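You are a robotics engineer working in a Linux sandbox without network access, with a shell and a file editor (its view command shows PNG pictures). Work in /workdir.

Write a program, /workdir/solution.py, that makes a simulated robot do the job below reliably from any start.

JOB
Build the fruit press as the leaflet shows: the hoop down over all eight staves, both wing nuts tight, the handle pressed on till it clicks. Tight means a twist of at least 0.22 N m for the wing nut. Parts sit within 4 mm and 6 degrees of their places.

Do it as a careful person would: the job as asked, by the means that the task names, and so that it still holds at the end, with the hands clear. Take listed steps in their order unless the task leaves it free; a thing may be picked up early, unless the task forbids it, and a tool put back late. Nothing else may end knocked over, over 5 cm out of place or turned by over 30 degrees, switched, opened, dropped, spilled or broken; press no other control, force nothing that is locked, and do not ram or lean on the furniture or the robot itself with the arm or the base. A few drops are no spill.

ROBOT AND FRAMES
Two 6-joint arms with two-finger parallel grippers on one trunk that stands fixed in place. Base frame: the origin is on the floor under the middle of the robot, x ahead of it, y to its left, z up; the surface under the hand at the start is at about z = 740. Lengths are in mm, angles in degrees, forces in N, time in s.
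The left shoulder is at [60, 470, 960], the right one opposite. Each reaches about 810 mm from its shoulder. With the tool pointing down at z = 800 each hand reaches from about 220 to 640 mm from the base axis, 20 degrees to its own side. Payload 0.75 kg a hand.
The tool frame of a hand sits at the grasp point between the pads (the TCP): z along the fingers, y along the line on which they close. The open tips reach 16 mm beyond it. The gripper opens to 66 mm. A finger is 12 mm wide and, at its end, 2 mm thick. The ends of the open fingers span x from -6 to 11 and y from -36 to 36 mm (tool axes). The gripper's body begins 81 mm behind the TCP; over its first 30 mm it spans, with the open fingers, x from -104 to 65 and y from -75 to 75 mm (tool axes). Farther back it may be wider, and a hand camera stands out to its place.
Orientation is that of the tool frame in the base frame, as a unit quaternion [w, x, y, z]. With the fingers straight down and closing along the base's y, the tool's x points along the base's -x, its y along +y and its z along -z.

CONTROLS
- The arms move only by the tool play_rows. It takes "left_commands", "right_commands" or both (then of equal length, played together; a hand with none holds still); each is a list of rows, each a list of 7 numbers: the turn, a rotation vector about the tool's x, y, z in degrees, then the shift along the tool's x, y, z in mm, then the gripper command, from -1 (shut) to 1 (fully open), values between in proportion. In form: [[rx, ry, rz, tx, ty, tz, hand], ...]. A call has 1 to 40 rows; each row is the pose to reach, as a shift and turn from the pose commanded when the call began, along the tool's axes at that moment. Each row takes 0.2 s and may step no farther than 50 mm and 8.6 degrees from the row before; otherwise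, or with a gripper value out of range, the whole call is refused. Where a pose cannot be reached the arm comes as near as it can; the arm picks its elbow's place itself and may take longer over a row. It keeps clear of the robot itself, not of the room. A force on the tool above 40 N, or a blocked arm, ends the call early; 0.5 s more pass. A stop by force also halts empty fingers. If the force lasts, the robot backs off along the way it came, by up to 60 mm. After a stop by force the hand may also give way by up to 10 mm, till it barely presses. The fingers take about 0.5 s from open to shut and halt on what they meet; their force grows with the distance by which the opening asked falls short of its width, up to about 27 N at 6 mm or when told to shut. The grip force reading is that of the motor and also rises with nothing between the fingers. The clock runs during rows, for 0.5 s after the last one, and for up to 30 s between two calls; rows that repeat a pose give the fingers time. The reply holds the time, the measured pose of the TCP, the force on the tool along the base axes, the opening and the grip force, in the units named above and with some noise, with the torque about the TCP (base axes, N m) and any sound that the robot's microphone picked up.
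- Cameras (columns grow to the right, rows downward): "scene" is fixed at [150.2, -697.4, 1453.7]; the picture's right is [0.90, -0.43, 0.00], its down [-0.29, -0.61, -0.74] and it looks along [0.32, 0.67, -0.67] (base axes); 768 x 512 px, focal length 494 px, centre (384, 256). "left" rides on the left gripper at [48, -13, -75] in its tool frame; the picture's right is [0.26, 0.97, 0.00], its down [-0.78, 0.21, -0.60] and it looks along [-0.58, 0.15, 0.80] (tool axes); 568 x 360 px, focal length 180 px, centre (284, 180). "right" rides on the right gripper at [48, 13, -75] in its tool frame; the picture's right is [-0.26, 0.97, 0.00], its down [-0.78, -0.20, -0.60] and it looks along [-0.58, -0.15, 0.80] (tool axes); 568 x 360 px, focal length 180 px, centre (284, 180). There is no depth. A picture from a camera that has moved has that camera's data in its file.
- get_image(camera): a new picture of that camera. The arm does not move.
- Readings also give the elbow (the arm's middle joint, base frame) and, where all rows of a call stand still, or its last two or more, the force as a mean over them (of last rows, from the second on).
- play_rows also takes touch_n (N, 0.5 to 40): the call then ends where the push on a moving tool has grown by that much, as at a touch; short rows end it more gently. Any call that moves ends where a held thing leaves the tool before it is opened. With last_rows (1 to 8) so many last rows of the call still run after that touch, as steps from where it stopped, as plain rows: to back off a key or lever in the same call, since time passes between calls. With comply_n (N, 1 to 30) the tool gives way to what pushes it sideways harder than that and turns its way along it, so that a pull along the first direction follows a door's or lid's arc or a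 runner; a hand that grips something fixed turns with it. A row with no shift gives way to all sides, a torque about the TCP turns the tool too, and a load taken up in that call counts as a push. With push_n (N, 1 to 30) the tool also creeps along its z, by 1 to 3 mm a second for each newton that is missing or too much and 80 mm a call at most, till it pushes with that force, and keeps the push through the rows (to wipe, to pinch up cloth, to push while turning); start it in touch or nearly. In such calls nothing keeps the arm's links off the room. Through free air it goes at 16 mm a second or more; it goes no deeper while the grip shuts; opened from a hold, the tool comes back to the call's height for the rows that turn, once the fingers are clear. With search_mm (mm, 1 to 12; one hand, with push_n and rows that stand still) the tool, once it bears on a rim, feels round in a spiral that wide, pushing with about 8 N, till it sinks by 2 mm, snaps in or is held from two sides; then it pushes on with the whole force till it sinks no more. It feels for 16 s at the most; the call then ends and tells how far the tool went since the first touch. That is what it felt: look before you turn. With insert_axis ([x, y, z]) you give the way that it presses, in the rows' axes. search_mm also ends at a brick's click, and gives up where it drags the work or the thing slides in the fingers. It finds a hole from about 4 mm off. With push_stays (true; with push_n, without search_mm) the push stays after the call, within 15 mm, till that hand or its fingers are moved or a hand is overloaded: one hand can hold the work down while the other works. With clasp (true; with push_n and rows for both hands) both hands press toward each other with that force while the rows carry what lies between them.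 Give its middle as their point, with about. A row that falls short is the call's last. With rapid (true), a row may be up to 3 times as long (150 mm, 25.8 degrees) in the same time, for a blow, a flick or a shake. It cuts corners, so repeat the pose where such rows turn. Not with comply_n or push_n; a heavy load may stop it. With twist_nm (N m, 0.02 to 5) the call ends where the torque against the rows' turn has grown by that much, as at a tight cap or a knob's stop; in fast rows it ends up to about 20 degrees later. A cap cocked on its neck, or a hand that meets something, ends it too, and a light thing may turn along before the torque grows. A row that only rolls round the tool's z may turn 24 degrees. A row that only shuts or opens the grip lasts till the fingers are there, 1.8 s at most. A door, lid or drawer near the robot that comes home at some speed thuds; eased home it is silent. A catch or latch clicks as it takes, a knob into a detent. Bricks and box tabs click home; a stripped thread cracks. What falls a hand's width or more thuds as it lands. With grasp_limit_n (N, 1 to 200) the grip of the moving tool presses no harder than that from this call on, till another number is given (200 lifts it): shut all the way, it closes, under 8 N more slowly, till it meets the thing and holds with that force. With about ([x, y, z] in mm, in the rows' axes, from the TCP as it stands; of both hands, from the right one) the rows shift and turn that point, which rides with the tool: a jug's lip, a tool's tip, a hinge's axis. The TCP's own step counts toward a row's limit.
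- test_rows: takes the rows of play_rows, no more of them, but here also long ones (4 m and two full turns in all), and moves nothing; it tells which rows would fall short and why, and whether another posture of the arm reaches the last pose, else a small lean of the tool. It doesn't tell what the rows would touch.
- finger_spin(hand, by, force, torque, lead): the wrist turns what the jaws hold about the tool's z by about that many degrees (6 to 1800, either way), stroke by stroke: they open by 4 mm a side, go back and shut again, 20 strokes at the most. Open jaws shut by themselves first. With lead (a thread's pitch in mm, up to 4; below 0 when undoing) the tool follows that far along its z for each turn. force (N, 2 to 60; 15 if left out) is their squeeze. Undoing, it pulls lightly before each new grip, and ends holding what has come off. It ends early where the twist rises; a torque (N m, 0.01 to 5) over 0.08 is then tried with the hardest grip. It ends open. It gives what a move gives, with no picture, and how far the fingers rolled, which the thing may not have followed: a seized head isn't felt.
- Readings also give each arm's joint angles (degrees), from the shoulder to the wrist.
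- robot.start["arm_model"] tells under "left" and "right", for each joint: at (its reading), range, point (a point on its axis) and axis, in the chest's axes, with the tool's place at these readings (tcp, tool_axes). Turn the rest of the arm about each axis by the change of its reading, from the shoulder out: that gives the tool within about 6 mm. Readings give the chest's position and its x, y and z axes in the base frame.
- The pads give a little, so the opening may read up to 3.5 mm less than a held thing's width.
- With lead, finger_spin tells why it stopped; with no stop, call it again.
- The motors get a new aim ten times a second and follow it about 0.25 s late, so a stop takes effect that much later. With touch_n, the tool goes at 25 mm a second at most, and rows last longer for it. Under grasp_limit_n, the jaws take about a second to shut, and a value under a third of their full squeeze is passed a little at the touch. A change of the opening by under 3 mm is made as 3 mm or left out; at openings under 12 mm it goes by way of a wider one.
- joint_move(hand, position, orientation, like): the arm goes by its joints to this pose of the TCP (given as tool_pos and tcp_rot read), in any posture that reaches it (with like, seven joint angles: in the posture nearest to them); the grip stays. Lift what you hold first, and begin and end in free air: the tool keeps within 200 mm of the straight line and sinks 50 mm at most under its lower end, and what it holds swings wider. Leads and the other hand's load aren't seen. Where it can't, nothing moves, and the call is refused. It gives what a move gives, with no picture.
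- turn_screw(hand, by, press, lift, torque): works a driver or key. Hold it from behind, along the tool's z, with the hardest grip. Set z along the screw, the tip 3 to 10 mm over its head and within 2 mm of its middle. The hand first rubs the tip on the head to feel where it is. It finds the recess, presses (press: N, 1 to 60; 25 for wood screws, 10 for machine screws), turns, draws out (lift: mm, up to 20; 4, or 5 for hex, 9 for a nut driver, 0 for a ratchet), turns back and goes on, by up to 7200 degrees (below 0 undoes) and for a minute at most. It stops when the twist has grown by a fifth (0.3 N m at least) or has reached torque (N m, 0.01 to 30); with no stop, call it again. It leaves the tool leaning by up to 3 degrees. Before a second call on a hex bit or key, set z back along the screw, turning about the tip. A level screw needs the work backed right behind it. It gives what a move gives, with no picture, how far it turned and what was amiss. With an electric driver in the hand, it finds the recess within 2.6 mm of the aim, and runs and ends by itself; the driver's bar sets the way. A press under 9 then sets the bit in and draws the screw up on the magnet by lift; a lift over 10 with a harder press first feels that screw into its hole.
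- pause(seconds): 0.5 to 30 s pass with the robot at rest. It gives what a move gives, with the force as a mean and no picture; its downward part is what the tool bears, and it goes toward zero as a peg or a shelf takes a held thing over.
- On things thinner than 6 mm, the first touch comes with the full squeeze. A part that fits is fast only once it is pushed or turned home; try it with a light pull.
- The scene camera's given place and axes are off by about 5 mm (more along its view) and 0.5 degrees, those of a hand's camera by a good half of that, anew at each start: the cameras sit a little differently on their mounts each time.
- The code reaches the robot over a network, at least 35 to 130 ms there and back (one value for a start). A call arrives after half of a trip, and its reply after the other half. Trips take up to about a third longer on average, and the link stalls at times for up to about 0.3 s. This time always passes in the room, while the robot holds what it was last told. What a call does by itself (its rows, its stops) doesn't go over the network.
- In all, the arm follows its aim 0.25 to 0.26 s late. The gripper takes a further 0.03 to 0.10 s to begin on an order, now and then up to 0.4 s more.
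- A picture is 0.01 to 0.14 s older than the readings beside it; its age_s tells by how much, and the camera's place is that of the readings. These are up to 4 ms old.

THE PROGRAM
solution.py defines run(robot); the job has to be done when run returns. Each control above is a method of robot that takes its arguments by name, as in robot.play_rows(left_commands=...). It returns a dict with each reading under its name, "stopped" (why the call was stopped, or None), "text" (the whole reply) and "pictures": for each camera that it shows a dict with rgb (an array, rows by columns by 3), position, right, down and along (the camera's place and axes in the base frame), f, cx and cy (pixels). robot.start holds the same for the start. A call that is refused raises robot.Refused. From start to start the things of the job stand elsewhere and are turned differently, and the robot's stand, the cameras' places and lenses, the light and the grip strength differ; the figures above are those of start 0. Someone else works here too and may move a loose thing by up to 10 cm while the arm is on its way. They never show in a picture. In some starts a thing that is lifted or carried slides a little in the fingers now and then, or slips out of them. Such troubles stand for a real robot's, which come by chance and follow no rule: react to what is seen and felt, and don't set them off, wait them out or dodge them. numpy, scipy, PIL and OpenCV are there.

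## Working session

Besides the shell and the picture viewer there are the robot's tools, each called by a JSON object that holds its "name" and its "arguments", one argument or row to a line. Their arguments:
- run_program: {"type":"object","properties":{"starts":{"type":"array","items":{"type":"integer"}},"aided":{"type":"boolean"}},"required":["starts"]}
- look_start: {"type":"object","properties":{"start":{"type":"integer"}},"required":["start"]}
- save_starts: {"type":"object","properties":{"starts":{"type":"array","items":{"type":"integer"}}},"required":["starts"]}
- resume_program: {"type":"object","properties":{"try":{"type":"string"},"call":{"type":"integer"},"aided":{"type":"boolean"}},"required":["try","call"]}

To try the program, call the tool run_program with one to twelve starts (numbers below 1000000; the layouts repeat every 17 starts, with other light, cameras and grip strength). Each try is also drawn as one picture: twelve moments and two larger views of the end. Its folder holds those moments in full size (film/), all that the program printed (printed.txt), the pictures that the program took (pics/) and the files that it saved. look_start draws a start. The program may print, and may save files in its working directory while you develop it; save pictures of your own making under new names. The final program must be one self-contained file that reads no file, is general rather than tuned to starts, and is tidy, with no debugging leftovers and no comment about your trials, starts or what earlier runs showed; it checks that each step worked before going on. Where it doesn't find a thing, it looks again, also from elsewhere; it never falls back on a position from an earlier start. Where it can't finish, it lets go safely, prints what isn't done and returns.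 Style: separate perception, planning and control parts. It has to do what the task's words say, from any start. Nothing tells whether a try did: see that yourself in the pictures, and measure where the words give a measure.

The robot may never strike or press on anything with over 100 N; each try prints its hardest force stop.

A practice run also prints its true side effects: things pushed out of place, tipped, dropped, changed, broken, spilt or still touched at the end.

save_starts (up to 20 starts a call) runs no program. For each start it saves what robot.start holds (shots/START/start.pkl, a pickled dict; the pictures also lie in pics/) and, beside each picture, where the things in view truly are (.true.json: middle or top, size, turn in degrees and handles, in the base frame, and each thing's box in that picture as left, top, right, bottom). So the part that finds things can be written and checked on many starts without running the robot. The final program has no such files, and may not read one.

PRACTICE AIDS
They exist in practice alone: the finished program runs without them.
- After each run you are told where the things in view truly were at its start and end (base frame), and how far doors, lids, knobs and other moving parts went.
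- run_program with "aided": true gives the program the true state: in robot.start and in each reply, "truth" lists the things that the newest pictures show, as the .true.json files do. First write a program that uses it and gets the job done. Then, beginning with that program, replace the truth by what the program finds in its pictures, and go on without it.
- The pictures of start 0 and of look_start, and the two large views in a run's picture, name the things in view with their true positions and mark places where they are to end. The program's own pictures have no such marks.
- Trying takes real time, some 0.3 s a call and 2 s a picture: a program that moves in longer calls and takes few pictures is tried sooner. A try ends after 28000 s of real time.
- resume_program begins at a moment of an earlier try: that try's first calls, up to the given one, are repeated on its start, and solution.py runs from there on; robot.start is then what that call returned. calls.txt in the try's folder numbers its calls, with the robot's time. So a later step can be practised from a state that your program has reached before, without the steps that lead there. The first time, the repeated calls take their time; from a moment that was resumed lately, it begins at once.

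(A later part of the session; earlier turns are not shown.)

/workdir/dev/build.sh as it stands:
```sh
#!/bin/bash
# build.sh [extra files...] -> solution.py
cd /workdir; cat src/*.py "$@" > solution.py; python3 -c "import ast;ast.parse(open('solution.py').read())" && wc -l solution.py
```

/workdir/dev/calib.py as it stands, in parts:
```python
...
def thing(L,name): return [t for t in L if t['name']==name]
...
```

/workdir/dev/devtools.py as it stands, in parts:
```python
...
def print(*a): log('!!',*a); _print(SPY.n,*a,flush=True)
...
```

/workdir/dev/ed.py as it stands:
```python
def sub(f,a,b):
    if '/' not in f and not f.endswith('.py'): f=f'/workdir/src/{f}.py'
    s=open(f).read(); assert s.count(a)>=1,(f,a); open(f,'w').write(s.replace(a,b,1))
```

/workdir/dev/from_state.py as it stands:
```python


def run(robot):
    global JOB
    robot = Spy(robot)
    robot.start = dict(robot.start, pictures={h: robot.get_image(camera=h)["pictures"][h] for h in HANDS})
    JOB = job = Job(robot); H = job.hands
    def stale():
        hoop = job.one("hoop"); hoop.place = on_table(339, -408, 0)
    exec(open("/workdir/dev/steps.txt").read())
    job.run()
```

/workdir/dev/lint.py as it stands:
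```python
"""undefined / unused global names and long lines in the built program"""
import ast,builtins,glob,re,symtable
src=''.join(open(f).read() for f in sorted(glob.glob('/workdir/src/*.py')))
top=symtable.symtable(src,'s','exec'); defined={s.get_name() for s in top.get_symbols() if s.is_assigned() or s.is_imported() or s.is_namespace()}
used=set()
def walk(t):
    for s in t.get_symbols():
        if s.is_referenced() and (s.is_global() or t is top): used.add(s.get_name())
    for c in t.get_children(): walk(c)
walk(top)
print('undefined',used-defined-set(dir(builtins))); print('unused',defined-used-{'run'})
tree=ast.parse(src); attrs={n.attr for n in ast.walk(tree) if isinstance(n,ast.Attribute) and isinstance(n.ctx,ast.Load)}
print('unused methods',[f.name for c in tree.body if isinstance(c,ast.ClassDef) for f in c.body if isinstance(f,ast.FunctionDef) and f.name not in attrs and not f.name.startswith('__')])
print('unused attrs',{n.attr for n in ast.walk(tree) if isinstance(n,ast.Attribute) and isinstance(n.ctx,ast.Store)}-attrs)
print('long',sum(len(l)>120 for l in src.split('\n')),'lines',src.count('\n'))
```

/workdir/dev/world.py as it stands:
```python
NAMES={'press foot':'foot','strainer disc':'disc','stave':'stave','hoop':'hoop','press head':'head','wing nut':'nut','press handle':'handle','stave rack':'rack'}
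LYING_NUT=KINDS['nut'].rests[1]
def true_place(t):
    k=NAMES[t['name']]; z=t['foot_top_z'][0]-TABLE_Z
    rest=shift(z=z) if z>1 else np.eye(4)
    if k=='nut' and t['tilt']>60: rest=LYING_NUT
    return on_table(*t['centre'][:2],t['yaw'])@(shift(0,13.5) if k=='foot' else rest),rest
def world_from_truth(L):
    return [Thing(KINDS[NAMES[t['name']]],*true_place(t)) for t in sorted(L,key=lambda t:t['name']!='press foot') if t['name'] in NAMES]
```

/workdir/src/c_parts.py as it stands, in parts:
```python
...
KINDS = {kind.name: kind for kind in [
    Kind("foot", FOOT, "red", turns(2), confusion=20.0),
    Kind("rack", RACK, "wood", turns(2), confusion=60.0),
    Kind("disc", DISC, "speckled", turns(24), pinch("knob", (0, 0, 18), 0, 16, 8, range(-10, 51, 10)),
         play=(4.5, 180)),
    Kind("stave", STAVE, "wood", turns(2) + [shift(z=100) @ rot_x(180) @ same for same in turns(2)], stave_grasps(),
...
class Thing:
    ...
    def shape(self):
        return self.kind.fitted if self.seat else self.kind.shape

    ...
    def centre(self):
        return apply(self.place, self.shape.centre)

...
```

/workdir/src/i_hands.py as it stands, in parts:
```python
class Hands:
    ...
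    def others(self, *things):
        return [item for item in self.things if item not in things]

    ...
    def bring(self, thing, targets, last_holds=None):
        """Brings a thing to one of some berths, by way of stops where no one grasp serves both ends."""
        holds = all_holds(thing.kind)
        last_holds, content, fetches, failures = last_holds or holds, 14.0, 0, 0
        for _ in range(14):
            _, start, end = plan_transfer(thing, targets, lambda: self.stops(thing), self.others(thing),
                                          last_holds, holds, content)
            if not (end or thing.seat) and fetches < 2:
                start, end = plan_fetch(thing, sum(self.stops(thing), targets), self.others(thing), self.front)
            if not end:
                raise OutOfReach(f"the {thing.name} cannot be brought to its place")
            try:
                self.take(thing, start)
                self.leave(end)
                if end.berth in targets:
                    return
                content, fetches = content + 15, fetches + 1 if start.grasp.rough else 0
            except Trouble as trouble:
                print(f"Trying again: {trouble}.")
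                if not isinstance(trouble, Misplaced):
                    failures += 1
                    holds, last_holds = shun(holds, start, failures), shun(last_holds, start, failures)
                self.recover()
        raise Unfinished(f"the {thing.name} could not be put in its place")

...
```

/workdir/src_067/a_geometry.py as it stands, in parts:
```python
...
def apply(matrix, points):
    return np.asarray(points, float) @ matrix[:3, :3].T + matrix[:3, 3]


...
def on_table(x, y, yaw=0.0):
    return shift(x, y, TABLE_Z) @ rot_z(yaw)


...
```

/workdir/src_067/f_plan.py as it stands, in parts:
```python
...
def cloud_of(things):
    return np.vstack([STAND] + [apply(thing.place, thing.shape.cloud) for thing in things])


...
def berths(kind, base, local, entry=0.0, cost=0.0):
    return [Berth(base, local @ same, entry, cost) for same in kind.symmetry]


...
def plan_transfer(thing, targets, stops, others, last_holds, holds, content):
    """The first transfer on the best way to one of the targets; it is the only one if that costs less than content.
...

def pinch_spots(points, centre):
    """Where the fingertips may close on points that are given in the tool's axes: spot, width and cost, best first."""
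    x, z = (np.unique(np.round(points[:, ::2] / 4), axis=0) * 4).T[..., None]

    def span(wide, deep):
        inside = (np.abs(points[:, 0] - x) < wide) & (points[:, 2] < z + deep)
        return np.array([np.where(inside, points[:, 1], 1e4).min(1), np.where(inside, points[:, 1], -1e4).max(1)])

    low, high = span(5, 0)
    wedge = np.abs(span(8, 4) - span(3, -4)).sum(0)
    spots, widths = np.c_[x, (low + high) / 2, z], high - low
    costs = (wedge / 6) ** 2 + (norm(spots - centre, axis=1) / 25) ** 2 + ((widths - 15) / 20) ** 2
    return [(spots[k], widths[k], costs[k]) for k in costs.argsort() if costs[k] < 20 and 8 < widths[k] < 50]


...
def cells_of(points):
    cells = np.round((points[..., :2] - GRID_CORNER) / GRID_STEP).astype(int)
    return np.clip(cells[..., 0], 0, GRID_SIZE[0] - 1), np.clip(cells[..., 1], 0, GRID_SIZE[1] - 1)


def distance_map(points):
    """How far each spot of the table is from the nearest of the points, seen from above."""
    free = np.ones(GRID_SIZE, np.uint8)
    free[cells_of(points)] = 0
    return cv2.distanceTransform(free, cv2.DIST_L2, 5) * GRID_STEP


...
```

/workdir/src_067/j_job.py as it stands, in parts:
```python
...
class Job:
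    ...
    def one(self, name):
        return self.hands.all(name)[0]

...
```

{"name": "resume_program", "arguments": {
  "try": "067_start117",
  "call": 581,
  "aided": true
}}

```text
start 117: the program ran to its end; ended at 1008 s after 91 calls; force stops 3, the hardest at 50 N; side effects: none; picture: runs/068_start117/film.png
truly, at the start (base frame, mm): press foot middle [586.0, -103.0, 845.0], turned -113.0 degrees; strainer disc middle [376.0, -228.0, 753.0], turned -89.0 degrees; stave middle [361.0, 199.0, 802.0], turned -84.0 degrees; stave middle [411.0, 204.0, 802.0], turned -84.0 degrees; stave middle [460.0, 210.0, 802.0], turned -84.0 degrees; stave middle [510.0, 215.0, 802.0], turned -84.0 degrees; stave middle [368.0, 130.0, 802.0], turned -84.0 degrees; stave middle [418.0, 135.0, 802.0], turned -84.0 degrees; stave middle [468.0, 140.0, 802.0], turned -84.0 degrees; stave middle [517.0, 145.0, 802.0], turned -84.0 degrees; hoop middle [339.0, -408.0, 749.0], turned -119.0 degrees; press head middle [559.0, -432.0, 800.0], turned -127.0 degrees; wing nut middle [326.0, -132.0, 749.0], turned -123.0 degrees; wing nut middle [384.0, 18.0, 749.0], turned -8.0 degrees; press handle middle [386.0, 359.0, 751.0], turned 107.0 degrees; stave rack middle [439.0, 172.0, 753.0], turned -84.0 degrees
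truly, at the end (base frame, mm): press foot middle [359.0, -56.0, 845.0], turned -77.0 degrees; strainer disc middle [374.0, -53.0, 803.0], turned 20.0 degrees; stave middle [361.0, 199.0, 802.0], turned -84.0 degrees; stave middle [411.0, 204.0, 802.0], turned -84.0 degrees; stave middle [460.0, 210.0, 802.0], turned -84.0 degrees; stave middle [510.0, 215.0, 802.0], turned -84.0 degrees; stave middle [368.0, 130.0, 802.0], turned -84.0 degrees; stave middle [418.0, 135.0, 802.0], turned -84.0 degrees; stave middle [468.0, 140.0, 802.0], turned -84.0 degrees; stave middle [517.0, 145.0, 802.0], turned -84.0 degrees; hoop middle [381.0, -452.0, 749.0], turned -117.0 degrees; press head middle [559.0, -432.0, 800.0], turned -127.0 degrees; wing nut middle [495.0, -310.0, 751.0], turned 71.0 degrees; wing nut middle [531.0, 328.0, 751.0], turned -107.0 degrees; press handle middle [386.0, 359.0, 751.0], turned 107.0 degrees
36 Trying again: the fingers do not get round the disc.
46 Trying again: the fingers do not get round the disc.
55 Trying again: the fingers do not get round the disc.
90 The press is built.
```

```bash
cd /workdir; dev/build.sh; grep -v "step to\|   #" runs/068_start117/log.txt | grep -i "disc\|!!" | cut -c1-190 | head -50
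```

```text
2415 solution.py
29 find disc 12 (array([ 417.1, -549. ,  753. ]), 7, 0, [([414.0, -553.0, 762.0], 31.0, 13)])
29 ===== STEP fit_disc
29 == GRASP disc right knob 0 16 cost 2.57 open 23 [ 417.1 -549.   753. ]
31 track disc 0.47 128 moved [-2.  -4.7  1. ] [-0.   0.  -0.5]
33 track disc 0.49 125 moved [-0.2 -0.3 -1.9] [-0.1  0.   0. ]
36 !! Trying again: the fingers do not get round the disc.
38 == GRASP disc right knob -10 16 cost 2.67 open 32 [ 414.8 -554.   752.1]
40 track disc 0.55 114 moved [-0.6  0.7 -0.2] [ 0.2 -0.1 -1.2]
43 track disc 0.5 111 moved [0.2 0.1 1.3] [-0.1 -0.1 -0.2]
46 !! Trying again: the fingers do not get round the disc.
48 == GRASP disc right knob 20 16 cost 4.08 open 40 [ 414.5 -553.3  753.1]
50 track disc 0.49 160 moved [ 4.3 -2.9 -3.3] [ 0.5  0.5 -2.1]
53 track disc 0.43 155 moved [ 0.2 -0.2  1.4] [-0.2 -0.2  0.2]
53 track disc 0.48 164 moved [-0.3 -6.  -5.3] [-0.2  0.3  0.1]
53 track disc 0.39 154 moved [ 0.1 -2.2 -0. ] [ 0.  -0.   3.2]
55 !! Trying again: the fingers do not get round the disc.
57 == GRASP disc right knob -10 16 cost 2.67 open 32 [ 419.  -556.3  751.2]
59 track disc 0.54 118 moved [-1.2  0.1 -0.2] [-0.2 -0.2  0.6]
62 track disc 0.52 115 moved [0.1 0.1 1.8] [-0.1  0.  -0.3]
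70 held disc 0.76 128 slack 1 lips moved [  2.    0.7 -10.8] [-1.5 17.  -1.3] at [ 421.  -556.3  792.7] [([420.0, -555.0, 795.0], 28.0, 17)]
72 held disc 0.73 128 slack 1 lips moved [ 0.1 -0.1  0.1] [ 0.4  0.  -0.3] at [ 370.4 -270.3  838.6] [([368.0, -272.0, 840.0], 0.0, 0)]
74 held disc 0.77 130 slack 0.12 lips moved [ 0.1 -0.1 -0.3] [-0.   0.2  0. ] at [372.1 -50.4 843.1] [([371.0, -52.0, 843.0], 20.0, 1)]
77 held disc 0.77 128 slack 0.12 lips moved [-0.  -0.  -0.3] [-0.1 -0.1  0. ] at [374.2 -52.  826.1] [([373.0, -53.0, 826.0], 20.0, 1)]
85 held disc 0.8 128 slack 0.12 lips moved [ 0.  -0.1  0.2] [0.  0.1 0. ] at [375.3 -52.2 802.9] [([374.0, -54.0, 803.0], 20.0, 0)]
90 track disc 0.8 175 moved [ 1.1 -0.5  0.2] [-0.2 -0.6 -0.1]
90 == LEFT disc [374.5 -51.2 802.7] -17 [([374.0, -53.0, 803.0], 20.0, 0)] foot [([359.0, -56.0, 845.0], -77.0, 0)]
90 !! The press is built.
```

```bash
cd /workdir; paste <(ls runs/067_start117/pics | grep png | grep -v ^000 | sort -n) <(grep get_image runs/067_start117/calls.txt) | sed -n '30,38p'; echo 'job.steps = [job.steps[0], (stale, "stale"), (lambda: job.put_aside(job.one("disc"), ["right"], [(x, y, -100) for x, y in np.linspace((586, -103), (360, -56), 8)] + [STATION]), "aside"), (lambda: print("hoop believed at", job.one("hoop").centre.round(), "disc", job.one("disc").centre.round()), "tell")]' > dev/steps.txt; dev/build.sh dev/devtools.py dev/from_state.py
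```

```text
127_right.png	108 176.2 s get_image
128_right.png	109 176.3 s get_image
131_right.png	112 178.3 s get_image
142_right.png	122 186.6 s get_image
145_right.png	124 196.9 s get_image
147_right.png	126 198.6 s get_image
160_right.png	138 208.5 s get_image
162_right.png	140 212.0 s get_image
163_right.png	141 212.1 s get_image
2521 solution.py
```

{"name": "resume_program", "arguments": {
  "try": "067_start117",
  "call": 124,
  "aided": true
}}

```text
start 117: the program ran to its end; ended at 263 s after 30 calls; force stops 0; side effects: none; picture: runs/069_start117/film.png
truly, at the start (base frame, mm): press foot middle [586.0, -103.0, 845.0], turned -113.0 degrees; strainer disc middle [376.0, -228.0, 753.0], turned -89.0 degrees; stave middle [361.0, 199.0, 802.0], turned -84.0 degrees; stave middle [411.0, 204.0, 802.0], turned -84.0 degrees; stave middle [460.0, 210.0, 802.0], turned -84.0 degrees; stave middle [510.0, 215.0, 802.0], turned -84.0 degrees; stave middle [368.0, 130.0, 802.0], turned -84.0 degrees; stave middle [418.0, 135.0, 802.0], turned -84.0 degrees; stave middle [468.0, 140.0, 802.0], turned -84.0 degrees; stave middle [517.0, 145.0, 802.0], turned -84.0 degrees; hoop middle [339.0, -408.0, 749.0], turned -119.0 degrees; press head middle [559.0, -432.0, 800.0], turned -127.0 degrees; wing nut middle [326.0, -132.0, 749.0], turned -123.0 degrees; wing nut middle [384.0, 18.0, 749.0], turned -8.0 degrees; press handle middle [386.0, 359.0, 751.0], turned 107.0 degrees; stave rack middle [439.0, 172.0, 753.0], turned -84.0 degrees
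truly, at the end (base frame, mm): press foot middle [586.0, -103.0, 845.0], turned -113.0 degrees; strainer disc middle [376.0, -228.0, 753.0], turned -89.0 degrees; stave middle [361.0, 199.0, 802.0], turned -84.0 degrees; stave middle [411.0, 204.0, 802.0], turned -84.0 degrees; stave middle [460.0, 210.0, 802.0], turned -84.0 degrees; stave middle [510.0, 215.0, 802.0], turned -84.0 degrees; stave middle [368.0, 130.0, 802.0], turned -84.0 degrees; stave middle [418.0, 135.0, 802.0], turned -84.0 degrees; stave middle [468.0, 140.0, 802.0], turned -84.0 degrees; stave middle [517.0, 145.0, 802.0], turned -84.0 degrees; hoop middle [381.0, -463.0, 749.0], turned -119.0 degrees; press head middle [559.0, -432.0, 800.0], turned -127.0 degrees; wing nut middle [495.0, -310.0, 751.0], turned 71.0 degrees; wing nut middle [531.0, 328.0, 751.0], turned -107.0 degrees; press handle middle [386.0, 359.0, 751.0], turned 107.0 degrees
29 Stopped, because name 'job' is not defined. Not done: aside, tell.
```

```bash
cd /workdir; dev/build.sh; grep "==\|!!\|find hoop" runs/069_start117/log.txt | cut -c1-170 | head -30
```

```text
2415 solution.py
2 ===== STEP find_parts
29 find hoop 12 (array([ 386.4, -467.1,  749. ]), 0, 0, [([381.0, -463.0, 749.0], -119.0, 0)])
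29 ===== STEP stale
29 ===== STEP <lambda>
29 !! Stopped, because name 'job' is not defined. Not done: aside, tell.
```

```bash
cd /workdir/dev; cat > e_tmp.py <<'EOF'
from ed import sub
sub('f_plan','''def pinch_spots(points, centre):''','''def still_free(thing, targets, others):
    """The targets but those places on the table that something else has come to lie on."""
    room = distance_map(cloud_of(others))
    return [berth for berth in targets if berth.base or room[cells_of(apply(berth.place, thing.shape.cloud))].min() > 8]


def pinch_spots(points, centre):''')
sub('i_hands','''        for _ in range(14):
            _, start, end = plan_transfer(''','''        for _ in range(14):
            targets = still_free(thing, targets, self.others(thing))
            _, start, end = plan_transfer(''')
EOF
python3 e_tmp.py; ./build.sh; python3 lint.py; cat > steps.txt <<'EOF'
job.steps = [job.steps[0], (stale, "stale"), (lambda: JOB.hands.bring(JOB.one("disc"), berths(KINDS["disc"], None, on_table(410, -555, 0)) + berths(KINDS["disc"], None, on_table(380, -240, 0), 0, 6.0)), "aside"), (lambda: print("hoop believed at", JOB.one("hoop").centre.round(), "disc", JOB.one("disc").centre.round()), "tell")]
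EOF
cd ..; dev/build.sh dev/devtools.py dev/from_state.py
```

```text
2422 solution.py
undefined set()
unused set()
unused methods []
unused attrs set()
long 0 lines 2422
2528 solution.py
```

{"name": "resume_program", "arguments": {
  "try": "067_start117",
  "call": 124,
  "aided": true
}}

```text
start 117: the program ran to its end; ended at 369 s after 122 calls; force stops 0; side effects: none; picture: runs/070_start117/film.png
truly, at the start (base frame, mm): press foot middle [586.0, -103.0, 845.0], turned -113.0 degrees; strainer disc middle [376.0, -228.0, 753.0], turned -89.0 degrees; stave middle [361.0, 199.0, 802.0], turned -84.0 degrees; stave middle [411.0, 204.0, 802.0], turned -84.0 degrees; stave middle [460.0, 210.0, 802.0], turned -84.0 degrees; stave middle [510.0, 215.0, 802.0], turned -84.0 degrees; stave middle [368.0, 130.0, 802.0], turned -84.0 degrees; stave middle [418.0, 135.0, 802.0], turned -84.0 degrees; stave middle [468.0, 140.0, 802.0], turned -84.0 degrees; stave middle [517.0, 145.0, 802.0], turned -84.0 degrees; hoop middle [339.0, -408.0, 749.0], turned -119.0 degrees; press head middle [559.0, -432.0, 800.0], turned -127.0 degrees; wing nut middle [326.0, -132.0, 749.0], turned -123.0 degrees; wing nut middle [384.0, 18.0, 749.0], turned -8.0 degrees; press handle middle [386.0, 359.0, 751.0], turned 107.0 degrees; stave rack middle [439.0, 172.0, 753.0], turned -84.0 degrees
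truly, at the end (base frame, mm): press foot middle [586.0, -103.0, 845.0], turned -113.0 degrees; strainer disc middle [379.0, -238.0, 753.0], turned -96.0 degrees; stave middle [361.0, 199.0, 802.0], turned -84.0 degrees; stave middle [411.0, 204.0, 802.0], turned -84.0 degrees; stave middle [460.0, 210.0, 802.0], turned -84.0 degrees; stave middle [510.0, 215.0, 802.0], turned -84.0 degrees; stave middle [368.0, 130.0, 802.0], turned -84.0 degrees; stave middle [418.0, 135.0, 802.0], turned -84.0 degrees; stave middle [468.0, 140.0, 802.0], turned -84.0 degrees; stave middle [517.0, 145.0, 802.0], turned -84.0 degrees; hoop middle [381.0, -463.0, 749.0], turned -119.0 degrees; press head middle [559.0, -432.0, 800.0], turned -127.0 degrees; wing nut middle [495.0, -310.0, 751.0], turned 71.0 degrees; wing nut middle [531.0, 328.0, 751.0], turned -107.0 degrees; press handle middle [386.0, 359.0, 751.0], turned 107.0 degrees
54 Trying again: something lies under the disc.
121 hoop believed at [ 385. -464.  749.] disc [ 381. -240.  753.]
121 The press is built.
```

```bash
cd /workdir; dev/build.sh; grep "==\|!!\|find hoop" runs/070_start117/log.txt | cut -c1-170 | head -30
```

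```text
2422 solution.py
2 ===== STEP find_parts
29 find hoop 12 (array([ 385.9, -466.2,  749. ]), 0, 0, [([381.0, -463.0, 749.0], -119.0, 0)])
29 ===== STEP stale
29 ===== STEP <lambda>
29 == GRASP disc right knob 0 16 cost 2.53 open 23 [ 376.7 -231.9  753. ]
46 == LEAVE None cost 2.63 open 23 [ 410. -555.  740.]
54 !! Trying again: something lies under the disc.
56 == LEAVE None cost 3.92 open 23 [ 376.7 -231.9  740. ]
70 == LEFT disc [ 379.5 -226.9  753. ] -1 [([377.0, -226.0, 753.0], -82.0, 0)] foot [([586.0, -103.0, 845.0], -113.0, 0)]
89 find hoop 6 (array([ 385. , -463.8,  749. ]), 1, 0, [([381.0, -463.0, 749.0], -119.0, 0)])
89 == GRASP disc right knob -10 16 cost 2.67 open 32 [ 379.5 -226.9  753. ]
106 == LEAVE None cost 11.37 open 32 [ 380. -240.  740.]
121 == LEFT disc [ 380.7 -240.   753. ] 30 [([379.0, -238.0, 753.0], -96.0, 0)] foot [([586.0, -103.0, 845.0], -113.0, 0)]
121 ===== STEP <lambda>
121 !! hoop believed at [ 385. -464.  749.] disc [ 381. -240.  753.]
121 !! The press is built.
```

```bash
cd /workdir; dev/build.sh; cd dev; python3 lint.py; cd ..; cp -r src src_071; cp solution.py final_071.py; tail -n 2 solution.py
```

```text
2422 solution.py
undefined set()
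unused set()
unused methods []
unused attrs set()
long 0 lines 2422
def run(robot):
    Job(robot).run()
```

{"name": "run_program", "arguments": {
  "starts": [121,122,123,124,125,126,127,128,129,130,131,132],
  "aided": false
}}

```text
start 121: the program ran to its end; ended at 1503 s after 1092 calls; force stops 0; side effects: none; picture: runs/071_start121/film.png
truly, at the start (base frame, mm): press foot middle [441.0, -38.0, 845.0], turned -90.0 degrees; strainer disc middle [334.0, -345.0, 753.0], turned 85.0 degrees; stave middle [365.0, 203.0, 802.0], turned -92.0 degrees; stave middle [415.0, 202.0, 802.0], turned -92.0 degrees; stave middle [465.0, 201.0, 802.0], turned -92.0 degrees; stave middle [515.0, 199.0, 802.0], turned -92.0 degrees; stave middle [363.0, 134.0, 802.0], turned -92.0 degrees; stave middle [413.0, 132.0, 802.0], turned -92.0 degrees; stave middle [463.0, 131.0, 802.0], turned -92.0 degrees; stave middle [513.0, 129.0, 802.0], turned -92.0 degrees; hoop middle [404.0, -511.0, 749.0], turned -21.0 degrees; press head middle [610.0, -310.0, 800.0], turned 71.0 degrees; wing nut middle [534.0, 325.0, 749.0], turned 62.0 degrees; wing nut middle [303.0, -162.0, 749.0], turned -50.0 degrees; press handle middle [370.0, 284.0, 751.0], turned -111.0 degrees; stave rack middle [439.0, 166.0, 753.0], turned -92.0 degrees
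truly, at the end (base frame, mm): press foot middle [340.0, -42.0, 845.0], turned -85.0 degrees; strainer disc middle [355.0, -41.0, 803.0], turned 127.0 degrees; stave middle [312.0, -5.0, 840.0], turned -130.0 degrees; stave middle [389.0, 1.0, 840.0], turned 140.0 degrees; stave middle [396.0, -77.0, 840.0], turned 50.0 degrees; stave middle [408.0, -36.0, 840.0], turned -85.0 degrees; stave middle [318.0, -83.0, 840.0], turned -39.0 degrees; stave middle [349.0, 14.0, 840.0], turned 5.0 degrees; stave middle [299.0, -45.0, 840.0], turned -85.0 degrees; stave middle [358.0, -96.0, 840.0], turned -175.0 degrees; hoop middle [353.0, -42.0, 885.0], turned -85.0 degrees; press head middle [354.0, -41.0, 935.0], turned 95.0 degrees; wing nut middle [345.0, 59.0, 950.0], turned 83.0 degrees; wing nut middle [362.0, -141.0, 950.0], turned 117.0 degrees; press handle middle [354.0, -41.0, 993.0], turned 95.0 degrees
Trying again: the nut lies otherwise than it seemed.
The press is built.

start 122: the program ran to its end; ended at 1547 s after 1119 calls; force stops 0; side effects: none; picture: runs/071_start122/film.png
truly, at the start (base frame, mm): press foot middle [456.0, -8.0, 845.0], turned -86.0 degrees; strainer disc middle [278.0, -75.0, 753.0], turned 179.0 degrees; stave middle [318.0, 235.0, 802.0], turned -92.0 degrees; stave middle [368.0, 233.0, 802.0], turned -92.0 degrees; stave middle [418.0, 231.0, 802.0], turned -92.0 degrees; stave middle [468.0, 229.0, 802.0], turned -92.0 degrees; stave middle [315.0, 165.0, 802.0], turned -92.0 degrees; stave middle [365.0, 163.0, 802.0], turned -92.0 degrees; stave middle [415.0, 161.0, 802.0], turned -92.0 degrees; stave middle [465.0, 159.0, 802.0], turned -92.0 degrees; hoop middle [324.0, -318.0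, 749.0], turned 105.0 degrees; press head middle [624.0, -315.0, 800.0], turned 83.0 degrees; wing nut middle [461.0, -228.0, 749.0], turned -115.0 degrees; wing nut middle [287.0, 51.0, 749.0], turned 43.0 degrees; press handle middle [584.0, 225.0, 751.0], turned -4.0 degrees; stave rack middle [392.0, 197.0, 753.0], turned -92.0 degrees
truly, at the end (base frame, mm): press foot middle [338.0, -15.0, 845.0], turned -81.0 degrees; strainer disc middle [353.0, -12.0, 803.0], turned 135.0 degrees; stave middle [396.0, -46.0, 840.0], turned -126.0 degrees; stave middle [406.0, -5.0, 840.0], turned 99.0 degrees; stave middle [384.0, 31.0, 840.0], turned -36.0 degrees; stave middle [320.0, -58.0, 840.0], turned -36.0 degrees; stave middle [298.0, -22.0, 840.0], turned 99.0 degrees; stave middle [361.0, -68.0, 840.0], turned -171.0 degrees; hoop middle [351.0, -14.0, 885.0], turned -22.0 degrees; press head middle [352.0, -13.0, 935.0], turned 99.0 degrees; wing nut middle [367.0, -112.0, 950.0], turned -135.0 degrees; wing nut middle [336.0, 85.0, 950.0], turned 64.0 degrees; press handle middle [352.0, -13.0, 993.0], turned 100.0 degrees; stave rack middle [392.0, 197.0, 753.0], turned -92.0 degrees
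The press is built.

start 123: the program ran to its end; ended at 1683 s after 1198 calls; force stops 0; side effects: none; picture: runs/071_start123/film.png
truly, at the start (base frame, mm): press foot middle [495.0, -9.0, 845.0], turned -92.0 degrees; strainer disc middle [319.0, -209.0, 753.0], turned -127.0 degrees; stave middle [455.0, 297.0, 802.0], turned -92.0 degrees; stave middle [505.0, 295.0, 802.0], turned -92.0 degrees; stave middle [555.0, 294.0, 802.0], turned -92.0 degrees; stave middle [605.0, 292.0, 802.0], turned -92.0 degrees; stave middle [453.0, 227.0, 802.0], turned -92.0 degrees; stave middle [503.0, 225.0, 802.0], turned -92.0 degrees; stave middle [553.0, 224.0, 802.0], turned -92.0 degrees; stave middle [603.0, 222.0, 802.0], turned -92.0 degrees; hoop middle [348.0, -414.0, 749.0], turned -89.0 degrees; press head middle [558.0, -281.0, 800.0], turned 133.0 degrees; wing nut middle [423.0, 152.0, 749.0], turned 138.0 degrees; wing nut middle [368.0, 231.0, 749.0], turned 169.0 degrees; press handle middle [668.0, 113.0, 751.0], turned 172.0 degrees; stave rack middle [529.0, 260.0, 753.0], turned -92.0 degrees
truly, at the end (base frame, mm): press foot middle [352.0, 3.0, 845.0], turned -86.0 degrees; strainer disc middle [364.0, 1.0, 803.0], turned 16.0 degrees; stave middle [323.0, 40.0, 840.0], turned -131.0 degrees; stave middle [330.0, -38.0, 840.0], turned 139.0 degrees; stave middle [361.0, 59.0, 840.0], turned 4.0 degrees; stave middle [420.0, 7.0, 840.0], turned -86.0 degrees; stave middle [402.0, 45.0, 840.0], turned 139.0 degrees; stave middle [407.0, -32.0, 840.0], turned -131.0 degrees; stave middle [311.0, 0.0, 840.0], turned -86.0 degrees; stave middle [370.0, -51.0, 840.0], turned -175.0 degrees; hoop middle [365.0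, 5.0, 885.0], turned 84.0 degrees; press head middle [365.0, 5.0, 935.0], turned 94.0 degrees; wing nut middle [373.0, -96.0, 950.0], turned -160.0 degrees; wing nut middle [358.0, 103.0, 950.0], turned -79.0 degrees; press handle middle [365.0, 5.0, 993.0], turned -85.0 degrees
Trying again: the nut lies otherwise than it seemed.
Trying again: the nut lies otherwise than it seemed.
Trying again: stopped in row 1 (left hand): the held thing left the tool; the commanded pose is now the measured one.
The press is built.

start 124: the program ran to its end; ended at 1712 s after 1309 calls; force stops 0; side effects: none; picture: runs/071_start124/film.png
truly, at the start (base frame, mm): press foot middle [617.0, -116.0, 845.0], turned -81.0 degrees; strainer disc middle [371.0, -231.0, 753.0], turned -56.0 degrees; stave middle [444.0, 179.0, 802.0], turned -98.0 degrees; stave middle [494.0, 172.0, 802.0], turned -98.0 degrees; stave middle [543.0, 165.0, 802.0], turned -98.0 degrees; stave middle [593.0, 157.0, 802.0], turned -98.0 degrees; stave middle [434.0, 110.0, 802.0], turned -98.0 degrees; stave middle [484.0, 103.0, 802.0], turned -98.0 degrees; stave middle [533.0, 95.0, 802.0], turned -98.0 degrees; stave middle [583.0, 88.0, 802.0], turned -98.0 degrees; hoop middle [388.0, -435.0, 749.0], turned -33.0 degrees; press head middle [621.0, -370.0, 800.0], turned -141.0 degrees; wing nut middle [301.0, 126.0, 749.0], turned 90.0 degrees; wing nut middle [328.0, -67.0, 749.0], turned -57.0 degrees; press handle middle [678.0, 218.0, 751.0], turned 174.0 degrees; stave rack middle [514.0, 134.0, 753.0], turned -98.0 degrees
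truly, at the end (base frame, mm): press foot middle [356.0, -42.0, 845.0], turned -78.0 degrees; strainer disc middle [371.0, -39.0, 803.0], turned -61.0 degrees; stave middle [323.0, -9.0, 840.0], turned 57.0 degrees; stave middle [358.0, 14.0, 840.0], turned 12.0 degrees; stave middle [315.0, -50.0, 840.0], turned -79.0 degrees; stave middle [415.0, -69.0, 840.0], turned 57.0 degrees; stave middle [399.0, 7.0, 840.0], turned -33.0 degrees; stave middle [338.0, -85.0, 840.0], turned -33.0 degrees; stave middle [423.0, -28.0, 840.0], turned -79.0 degrees; stave middle [380.0, -94.0, 840.0], turned -168.0 degrees; hoop middle [368.0, -40.0, 885.0], turned -120.0 degrees; press head middle [370.0, -40.0, 935.0], turned -78.0 degrees; wing nut middle [349.0, 59.0, 950.0], turned -31.0 degrees; wing nut middle [389.0, -137.0, 950.0], turned 48.0 degrees; press handle middle [370.0, -40.0, 993.0], turned 101.0 degrees
Trying again: stopped in row 16 (right hand): the held thing left the tool; the commanded pose is now the measured one.
Trying again: stopped in row 5 (right hand): the held thing left the tool; the commanded pose is now the measured one.
Trying again: stopped in row 3 (left hand): the held thing left the tool; the commanded pose is now the measured one.
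The press is built.

start 125: the program ran to its end; ended at 1503 s after 1130 calls; force stops 0; side effects: none; picture: runs/071_start125/film.png
truly, at the start (base frame, mm): press foot middle [532.0, -54.0, 845.0], turned 101.0 degrees; strainer disc middle [304.0, -36.0, 753.0], turned 93.0 degrees; stave middle [380.0, 201.0, 802.0], turned -92.0 degrees; stave middle [430.0, 199.0, 802.0], turned -92.0 degrees; stave middle [480.0, 198.0, 802.0], turned -92.0 degrees; stave middle [529.0, 196.0, 802.0], turned -92.0 degrees; stave middle [377.0, 131.0, 802.0], turned -92.0 degrees; stave middle [427.0, 129.0, 802.0], turned -92.0 degrees; stave middle [477.0, 128.0, 802.0], turned -92.0 degrees; stave middle [527.0, 126.0, 802.0], turned -92.0 degrees; hoop middle [342.0, -363.0, 749.0], turned 17.0 degrees; press head middle [590.0, -448.0, 800.0], turned -109.0 degrees; wing nut middle [356.0, -215.0, 749.0], turned 101.0 degrees; wing nut middle [304.0, 166.0, 749.0], turned 85.0 degrees; press handle middle [627.0, 323.0, 751.0], turned 90.0 degrees; stave rack middle [453.0, 164.0, 753.0], turned -92.0 degrees
truly, at the end (base frame, mm): press foot middle [372.0, -34.0, 845.0], turned 102.0 degrees; strainer disc middle [360.0, -36.0, 803.0], turned -5.0 degrees; stave middle [313.0, -7.0, 840.0], turned 56.0 degrees; stave middle [389.0, 9.0, 840.0], turned 146.0 degrees; stave middle [348.0, 17.0, 840.0], turned 11.0 degrees; stave middle [413.0, -26.0, 840.0], turned -79.0 degrees; stave middle [328.0, -83.0, 840.0], turned -34.0 degrees; stave middle [305.0, -48.0, 840.0], turned -78.0 degrees; stave middle [369.0, -91.0, 840.0], turned -168.0 degrees; hoop middle [360.0, -37.0, 885.0], turned -54.0 degrees; press head middle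 [359.0, -36.0, 935.0], turned -79.0 degrees; wing nut middle [378.0, -135.0, 950.0], turned -52.0 degrees; wing nut middle [338.0, 61.0, 950.0], turned -34.0 degrees; press handle middle [358.0, -36.0, 993.0], turned 103.0 degrees
The press is built.

start 126: the program ran to its end; ended at 1728 s after 1219 calls; force stops 0; side effects: none; picture: runs/071_start126/film.png
truly, at the start (base frame, mm): press foot middle [494.0, -58.0, 845.0], turned -85.0 degrees; strainer disc middle [408.0, -269.0, 753.0], turned 130.0 degrees; stave middle [483.0, 240.0, 802.0], turned -89.0 degrees; stave middle [533.0, 241.0, 802.0], turned -89.0 degrees; stave middle [583.0, 242.0, 802.0], turned -89.0 degrees; stave middle [633.0, 243.0, 802.0], turned -89.0 degrees; stave middle [484.0, 170.0, 802.0], turned -89.0 degrees; stave middle [534.0, 171.0, 802.0], turned -89.0 degrees; stave middle [584.0, 172.0, 802.0], turned -89.0 degrees; stave middle [634.0, 173.0, 802.0], turned -89.0 degrees; hoop middle [419.0, -459.0, 749.0], turned 48.0 degrees; press head middle [626.0, -346.0, 800.0], turned 112.0 degrees; wing nut middle [419.0, 134.0, 749.0], turned 27.0 degrees; wing nut middle [692.0, -129.0, 749.0], turned 171.0 degrees; press handle middle [377.0, 241.0, 751.0], turned 48.0 degrees; stave rack middle [559.0, 207.0, 753.0], turned -89.0 degrees
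truly, at the end (base frame, mm): press foot middle [349.0, -7.0, 845.0], turned -86.0 degrees; strainer disc middle [364.0, -6.0, 803.0], turned -46.0 degrees; stave middle [321.0, 30.0, 840.0], turned 49.0 degrees; stave middle [326.0, -47.0, 840.0], turned -41.0 degrees; stave middle [366.0, -61.0, 840.0], turned -176.0 degrees; stave middle [399.0, 36.0, 840.0], turned 138.0 degrees; stave middle [404.0, -43.0, 840.0], turned 48.0 degrees; stave middle [308.0, -10.0, 840.0], turned -86.0 degrees; stave middle [418.0, -2.0, 840.0], turned -87.0 degrees; hoop middle [363.0, -5.0, 885.0], turned -27.0 degrees; press head middle [364.0, -5.0, 935.0], turned 94.0 degrees; wing nut middle [356.0, 94.0, 950.0], turned -118.0 degrees; wing nut middle [370.0, -106.0, 950.0], turned -37.0 degrees; press handle middle [364.0, -5.0, 993.0], turned -85.0 degrees
Trying again: stopped in row 4 (right hand): the held thing left the tool; the commanded pose is now the measured one.
Trying again: the hoop is not where it was.
Trying again: the hoop does not sit as it should.
The press is built.

start 127: the program ran to its end; ended at 1523 s after 1186 calls; force stops 1, the hardest at 40 N; side effects: none; picture: runs/071_start127/film.png
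truly, at the start (base frame, mm): press foot middle [441.0, -72.0, 845.0], turned -170.0 degrees; strainer disc middle [300.0, -268.0, 753.0], turned -74.0 degrees; stave middle [449.0, 194.0, 802.0], turned -102.0 degrees; stave middle [498.0, 184.0, 802.0], turned -102.0 degrees; stave middle [547.0, 173.0, 802.0], turned -102.0 degrees; stave middle [596.0, 163.0, 802.0], turned -102.0 degrees; stave middle [435.0, 126.0, 802.0], turned -102.0 degrees; stave middle [484.0, 115.0, 802.0], turned -102.0 degrees; stave middle [532.0, 105.0, 802.0], turned -102.0 degrees; stave middle [581.0, 94.0, 802.0], turned -102.0 degrees; hoop middle [304.0, -428.0, 749.0], turned -92.0 degrees; press head middle [534.0, -422.0, 800.0], turned -75.0 degrees; wing nut middle [271.0, -166.0, 749.0], turned 10.0 degrees; wing nut middle [265.0, -65.0, 749.0], turned 60.0 degrees; press handle middle [334.0, 163.0, 751.0], turned -16.0 degrees; stave rack middle [515.0, 144.0, 753.0], turned -102.0 degrees
truly, at the end (base frame, mm): press foot middle [371.0, -19.0, 845.0], turned 127.0 degrees; strainer disc middle [361.0, -26.0, 803.0], turned -46.0 degrees; stave middle [306.0, -19.0, 840.0], turned 82.0 degrees; stave middle [353.0, -82.0, 840.0], turned -8.0 degrees; stave middle [316.0, -61.0, 840.0], turned -53.0 degrees; stave middle [369.0, 27.0, 840.0], turned 172.0 degrees; stave middle [415.0, -35.0, 840.0], turned -98.0 degrees; stave middle [405.0, 6.0, 840.0], turned -53.0 degrees; stave middle [328.0, 17.0, 840.0], turned -143.0 degrees; stave middle [394.0, -71.0, 840.0], turned -143.0 degrees; hoop middle [361.0, -27.0, 885.0], turned 84.0 degrees; press head middle [362.0, -28.0, 935.0], turned -53.0 degrees; wing nut middle [420.0, -107.0, 950.0], turned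 73.0 degrees; wing nut middle [300.0, 53.0, 950.0], turned 113.0 degrees; press handle middle [362.0, -28.0, 993.0], turned -54.0 degrees
The press is built.

start 128: the program ran to its end; ended at 1511 s after 1057 calls; force stops 0; side effects: none; picture: runs/071_start128/film.png
truly, at the start (base frame, mm): press foot middle [495.0, -51.0, 845.0], turned -94.0 degrees; strainer disc middle [344.0, -240.0, 753.0], turned -87.0 degrees; stave middle [450.0, 195.0, 802.0], turned -90.0 degrees; stave middle [500.0, 195.0, 802.0], turned -90.0 degrees; stave middle [550.0, 195.0, 802.0], turned -90.0 degrees; stave middle [600.0, 195.0, 802.0], turned -90.0 degrees; stave middle [450.0, 125.0, 802.0], turned -90.0 degrees; stave middle [500.0, 125.0, 802.0], turned -90.0 degrees; stave middle [550.0, 125.0, 802.0], turned -90.0 degrees; stave middle [600.0, 125.0, 802.0], turned -90.0 degrees; hoop middle [389.0, -432.0, 749.0], turned -134.0 degrees; press head middle [628.0, -310.0, 800.0], turned -25.0 degrees; wing nut middle [310.0, 56.0, 749.0], turned 160.0 degrees; wing nut middle [344.0, -135.0, 749.0], turned 90.0 degrees; press handle middle [570.0, 267.0, 751.0], turned 104.0 degrees; stave rack middle [525.0, 160.0, 753.0], turned -90.0 degrees
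truly, at the end (base frame, mm): press foot middle [345.0, -27.0, 845.0], turned -90.0 degrees; strainer disc middle [358.0, -28.0, 803.0], turned -156.0 degrees; stave middle [320.0, 11.0, 840.0], turned 45.0 degrees; stave middle [397.0, 12.0, 840.0], turned 135.0 degrees; stave middle [398.0, -66.0, 840.0], turned 45.0 degrees; stave middle [304.0, -27.0, 840.0], turned -90.0 degrees; stave middle [320.0, -66.0, 840.0], turned -45.0 degrees; stave middle [358.0, 28.0, 840.0], turned -180.0 degrees; stave middle [413.0, -26.0, 840.0], turned -89.0 degrees; stave middle [359.0, -82.0, 840.0], turned 180.0 degrees; hoop middle [360.0, -26.0, 885.0], turned 158.0 degrees; press head middle [358.0, -26.0, 935.0], turned -89.0 degrees; wing nut middle [358.0, 73.0, 950.0], turned 78.0 degrees; wing nut middle [359.0, -127.0, 950.0], turned 58.0 degrees; press handle middle [358.0, -26.0, 993.0], turned 90.0 degrees
Trying again: the nut lies otherwise than it seemed.
Trying again: the nut lies otherwise than it seemed.
The press is built.

start 129: the program ran to its end; ended at 1373 s after 1064 calls; force stops 0; side effects: none; picture: runs/071_start129/film.png
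truly, at the start (base frame, mm): press foot middle [486.0, -39.0, 845.0], turned -87.0 degrees; strainer disc middle [293.0, -161.0, 753.0], turned 17.0 degrees; stave middle [446.0, 212.0, 802.0], turned -67.0 degrees; stave middle [492.0, 231.0, 802.0], turned -67.0 degrees; stave middle [538.0, 251.0, 802.0], turned -67.0 degrees; stave middle [584.0, 271.0, 802.0], turned -67.0 degrees; stave middle [474.0, 147.0, 802.0], turned -67.0 degrees; stave middle [520.0, 167.0, 802.0], turned -67.0 degrees; stave middle [566.0, 187.0, 802.0], turned -67.0 degrees; stave middle [612.0, 206.0, 802.0], turned -67.0 degrees; hoop middle [340.0, -330.0, 749.0], turned 92.0 degrees; press head middle [602.0, -334.0, 800.0], turned -118.0 degrees; wing nut middle [273.0, -30.0, 749.0], turned 48.0 degrees; wing nut middle [402.0, 375.0, 749.0], turned 133.0 degrees; press handle middle [304.0, 302.0, 751.0], turned -100.0 degrees; stave rack middle [529.0, 209.0, 753.0], turned -67.0 degrees
truly, at the end (base frame, mm): press foot middle [338.0, -5.0, 845.0], turned -82.0 degrees; strainer disc middle [350.0, -4.0, 803.0], turned -104.0 degrees; stave middle [307.0, 30.0, 840.0], turned 53.0 degrees; stave middle [384.0, 40.0, 840.0], turned -37.0 degrees; stave middle [395.0, -37.0, 840.0], turned 53.0 degrees; stave middle [297.0, -10.0, 840.0], turned -82.0 degrees; stave middle [318.0, -46.0, 840.0], turned -37.0 degrees; stave middle [344.0, 51.0, 840.0], turned 7.0 degrees; stave middle [358.0, -57.0, 840.0], turned -172.0 degrees; stave middle [406.0, 4.0, 840.0], turned -82.0 degrees; hoop middle [352.0, -1.0, 885.0], turned -42.0 degrees; press head middle [352.0, -2.0, 935.0], turned -82.0 degrees; wing nut middle [364.0, -102.0, 950.0], turned -136.0 degrees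; wing nut middle [338.0, 96.0, 950.0], turned -156.0 degrees; press handle middle [352.0, -2.0, 993.0], turned 98.0 degrees
The press is built.

start 130: the program ran to its end; ended at 1562 s after 1223 calls; force stops 0; side effects: none; picture: runs/071_start130/film.png
truly, at the start (base frame, mm): press foot middle [544.0, -20.0, 845.0], turned 37.0 degrees; strainer disc middle [302.0, -157.0, 753.0], turned -63.0 degrees; stave middle [404.0, 245.0, 802.0], turned -88.0 degrees; stave middle [454.0, 247.0, 802.0], turned -88.0 degrees; stave middle [504.0, 249.0, 802.0], turned -88.0 degrees; stave middle [554.0, 252.0, 802.0], turned -88.0 degrees; stave middle [407.0, 175.0, 802.0], turned -88.0 degrees; stave middle [457.0, 177.0, 802.0], turned -88.0 degrees; stave middle [507.0, 180.0, 802.0], turned -88.0 degrees; stave middle [557.0, 182.0, 802.0], turned -88.0 degrees; hoop middle [354.0, -373.0, 749.0], turned -129.0 degrees; press head middle [538.0, -387.0, 800.0], turned 87.0 degrees; wing nut middle [321.0, 47.0, 749.0], turned -112.0 degrees; wing nut middle [298.0, 280.0, 749.0], turned -67.0 degrees; press handle middle [550.0, 337.0, 751.0], turned 116.0 degrees; stave rack middle [481.0, 213.0, 753.0], turned -88.0 degrees
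truly, at the end (base frame, mm): press foot middle [337.0, -29.0, 845.0], turned -51.0 degrees; strainer disc middle [349.0, -20.0, 803.0], turned -88.0 degrees; stave middle [353.0, 34.0, 840.0], turned -6.0 degrees; stave middle [402.0, -26.0, 840.0], turned 85.0 degrees; stave middle [312.0, 22.0, 840.0], turned -141.0 degrees; stave middle [305.0, -56.0, 840.0], turned -51.0 degrees; stave middle [293.0, -16.0, 840.0], turned 84.0 degrees; stave middle [342.0, -75.0, 840.0], turned -6.0 degrees; stave middle [390.0, 15.0, 840.0], turned -51.0 degrees; hoop middle [347.0, -19.0, 885.0], turned 97.0 degrees; press head middle [348.0, -22.0, 935.0], turned 130.0 degrees; wing nut middle [411.0, -98.0, 950.0], turned 76.0 degrees; wing nut middle [284.0, 57.0, 950.0], turned 115.0 degrees; press handle middle [348.0, -22.0, 993.0], turned -50.0 degrees
Trying again: the nut lies otherwise than it seemed.
The press is built.

start 131: the program ran to its end; ended at 1569 s after 1175 calls; force stops 0; side effects: none; picture: runs/071_start131/film.png
truly, at the start (base frame, mm): press foot middle [581.0, -75.0, 845.0], turned 102.0 degrees; strainer disc middle [394.0, -127.0, 753.0], turned 3.0 degrees; stave middle [454.0, 187.0, 802.0], turned -93.0 degrees; stave middle [504.0, 185.0, 802.0], turned -93.0 degrees; stave middle [554.0, 182.0, 802.0], turned -93.0 degrees; stave middle [604.0, 180.0, 802.0], turned -93.0 degrees; stave middle [451.0, 117.0, 802.0], turned -93.0 degrees; stave middle [501.0, 115.0, 802.0], turned -93.0 degrees; stave middle [551.0, 112.0, 802.0], turned -93.0 degrees; stave middle [601.0, 110.0, 802.0], turned -93.0 degrees; hoop middle [384.0, -444.0, 749.0], turned -100.0 degrees; press head middle [621.0,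 -409.0, 800.0], turned 83.0 degrees; wing nut middle [361.0, 129.0, 749.0], turned -153.0 degrees; wing nut middle [388.0, -29.0, 749.0], turned -20.0 degrees; press handle middle [547.0, 318.0, 751.0], turned 158.0 degrees; stave rack middle [528.0, 148.0, 753.0], turned -93.0 degrees
truly, at the end (base frame, mm): press foot middle [381.0, -19.0, 845.0], turned 90.0 degrees; strainer disc middle [366.0, -19.0, 803.0], turned -86.0 degrees; stave middle [329.0, 20.0, 840.0], turned -135.0 degrees; stave middle [329.0, -58.0, 840.0], turned -45.0 degrees; stave middle [407.0, -58.0, 840.0], turned 45.0 degrees; stave middle [313.0, -19.0, 840.0], turned -90.0 degrees; stave middle [407.0, 20.0, 840.0], turned -45.0 degrees; stave middle [423.0, -18.0, 840.0], turned -91.0 degrees; stave middle [367.0, -74.0, 840.0], turned -180.0 degrees; hoop middle [367.0, -18.0, 885.0], turned 118.0 degrees; press head middle [367.0, -19.0, 935.0], turned 90.0 degrees; wing nut middle [368.0, 81.0, 950.0], turned -24.0 degrees; wing nut middle [368.0, -119.0, 950.0], turned -140.0 degrees; press handle middle [367.0, -19.0, 993.0], turned 89.0 degrees
Trying again: the foot is not where it was.
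Trying again: stopped in row 1 (right hand): the held thing left the tool; the commanded pose is now the measured one.
The press is built.

start 132: the program ran to its end; ended at 1641 s after 1164 calls; force stops 0; side effects: none; picture: runs/071_start132/film.png
truly, at the start (base frame, mm): press foot middle [565.0, -31.0, 845.0], turned -90.0 degrees; strainer disc middle [388.0, -223.0, 753.0], turned -101.0 degrees; stave middle [436.0, 231.0, 802.0], turned -98.0 degrees; stave middle [486.0, 224.0, 802.0], turned -98.0 degrees; stave middle [536.0, 217.0, 802.0], turned -98.0 degrees; stave middle [585.0, 210.0, 802.0], turned -98.0 degrees; stave middle [427.0, 162.0, 802.0], turned -98.0 degrees; stave middle [476.0, 155.0, 802.0], turned -98.0 degrees; stave middle [526.0, 148.0, 802.0], turned -98.0 degrees; stave middle [575.0, 141.0, 802.0], turned -98.0 degrees; hoop middle [402.0, -378.0, 749.0], turned 178.0 degrees; press head middle [647.0, -346.0, 800.0], turned -81.0 degrees; wing nut middle [302.0, -81.0, 749.0], turned -2.0 degrees; wing nut middle [315.0, 42.0, 749.0], turned 147.0 degrees; press handle middle [743.0, 227.0, 751.0], turned -88.0 degrees; stave rack middle [506.0, 186.0, 753.0], turned -98.0 degrees
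truly, at the end (base frame, mm): press foot middle [355.0, 2.0, 845.0], turned -80.0 degrees; strainer disc middle [370.0, 5.0, 803.0], turned 44.0 degrees; stave middle [337.0, -41.0, 840.0], turned 145.0 degrees; stave middle [314.0, -5.0, 840.0], turned -80.0 degrees; stave middle [414.0, -26.0, 840.0], turned -125.0 degrees; stave middle [422.0, 14.0, 840.0], turned -80.0 degrees; stave middle [379.0, -49.0, 840.0], turned -170.0 degrees; hoop middle [368.0, 3.0, 885.0], turned 30.0 degrees; press head middle [369.0, 5.0, 935.0], turned -80.0 degrees; wing nut middle [386.0, -94.0, 950.0], turned 8.0 degrees; wing nut middle [351.0, 103.0, 950.0], turned -175.0 degrees; press handle middle [369.0, 5.0, 993.0], turned -77.0 degrees
Trying again: the nut lies otherwise than it seemed.
The press is built.
```

```bash
cd /workdir; cmp solution.py final_071.py && echo same; dev/build.sh dev/inspect_end.py
```

```text
same
2458 solution.py
```

{"name": "resume_program", "arguments": {
  "try": "071_start132",
  "call": 1164,
  "aided": true
}}

```text
start 132: the program ran to its end; ended at 1651 s after 11 calls; force stops 0; side effects: none; picture: runs/072_start132/film.png
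truly, at the start (base frame, mm): press foot middle [565.0, -31.0, 845.0], turned -90.0 degrees; strainer disc middle [388.0, -223.0, 753.0], turned -101.0 degrees; stave middle [436.0, 231.0, 802.0], turned -98.0 degrees; stave middle [486.0, 224.0, 802.0], turned -98.0 degrees; stave middle [536.0, 217.0, 802.0], turned -98.0 degrees; stave middle [585.0, 210.0, 802.0], turned -98.0 degrees; stave middle [427.0, 162.0, 802.0], turned -98.0 degrees; stave middle [476.0, 155.0, 802.0], turned -98.0 degrees; stave middle [526.0, 148.0, 802.0], turned -98.0 degrees; stave middle [575.0, 141.0, 802.0], turned -98.0 degrees; hoop middle [402.0, -378.0, 749.0], turned 178.0 degrees; press head middle [647.0, -346.0, 800.0], turned -81.0 degrees; wing nut middle [302.0, -81.0, 749.0], turned -2.0 degrees; wing nut middle [315.0, 42.0, 749.0], turned 147.0 degrees; press handle middle [743.0, 227.0, 751.0], turned -88.0 degrees; stave rack middle [506.0, 186.0, 753.0], turned -98.0 degrees
truly, at the end (base frame, mm): press foot middle [355.0, 2.0, 845.0], turned -80.0 degrees; strainer disc middle [370.0, 5.0, 803.0], turned 44.0 degrees; stave middle [323.0, 35.0, 840.0], turned 55.0 degrees; stave middle [337.0, -41.0, 840.0], turned 145.0 degrees; stave middle [359.0, 59.0, 840.0], turned 10.0 degrees; stave middle [314.0, -5.0, 840.0], turned -80.0 degrees; stave middle [400.0, 49.0, 840.0], turned 145.0 degrees; stave middle [414.0, -26.0, 840.0], turned -125.0 degrees; stave middle [422.0, 14.0, 840.0], turned -80.0 degrees; stave middle [379.0, -49.0, 840.0], turned -170.0 degrees; hoop middle [368.0, 3.0, 885.0], turned 30.0 degrees; press head middle [369.0, 5.0, 935.0], turned -80.0 degrees; wing nut middle [386.0, -94.0, 950.0], turned 8.0 degrees; wing nut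 middle [351.0, 103.0, 950.0], turned -175.0 degrees; press handle middle [369.0, 5.0, 993.0], turned -77.0 degrees
pockets filled 8 | worst (mm off, tilt): {'strainer disc': (1.8, 0), 'stave': (1.4, 0), 'hoop': (1.4, 0), 'press head': (1.0, 0), 'wing nut+': (0.4, 0), 'wing nut-': (0.2, 0), 'press handle': (1.0, 0)}
```

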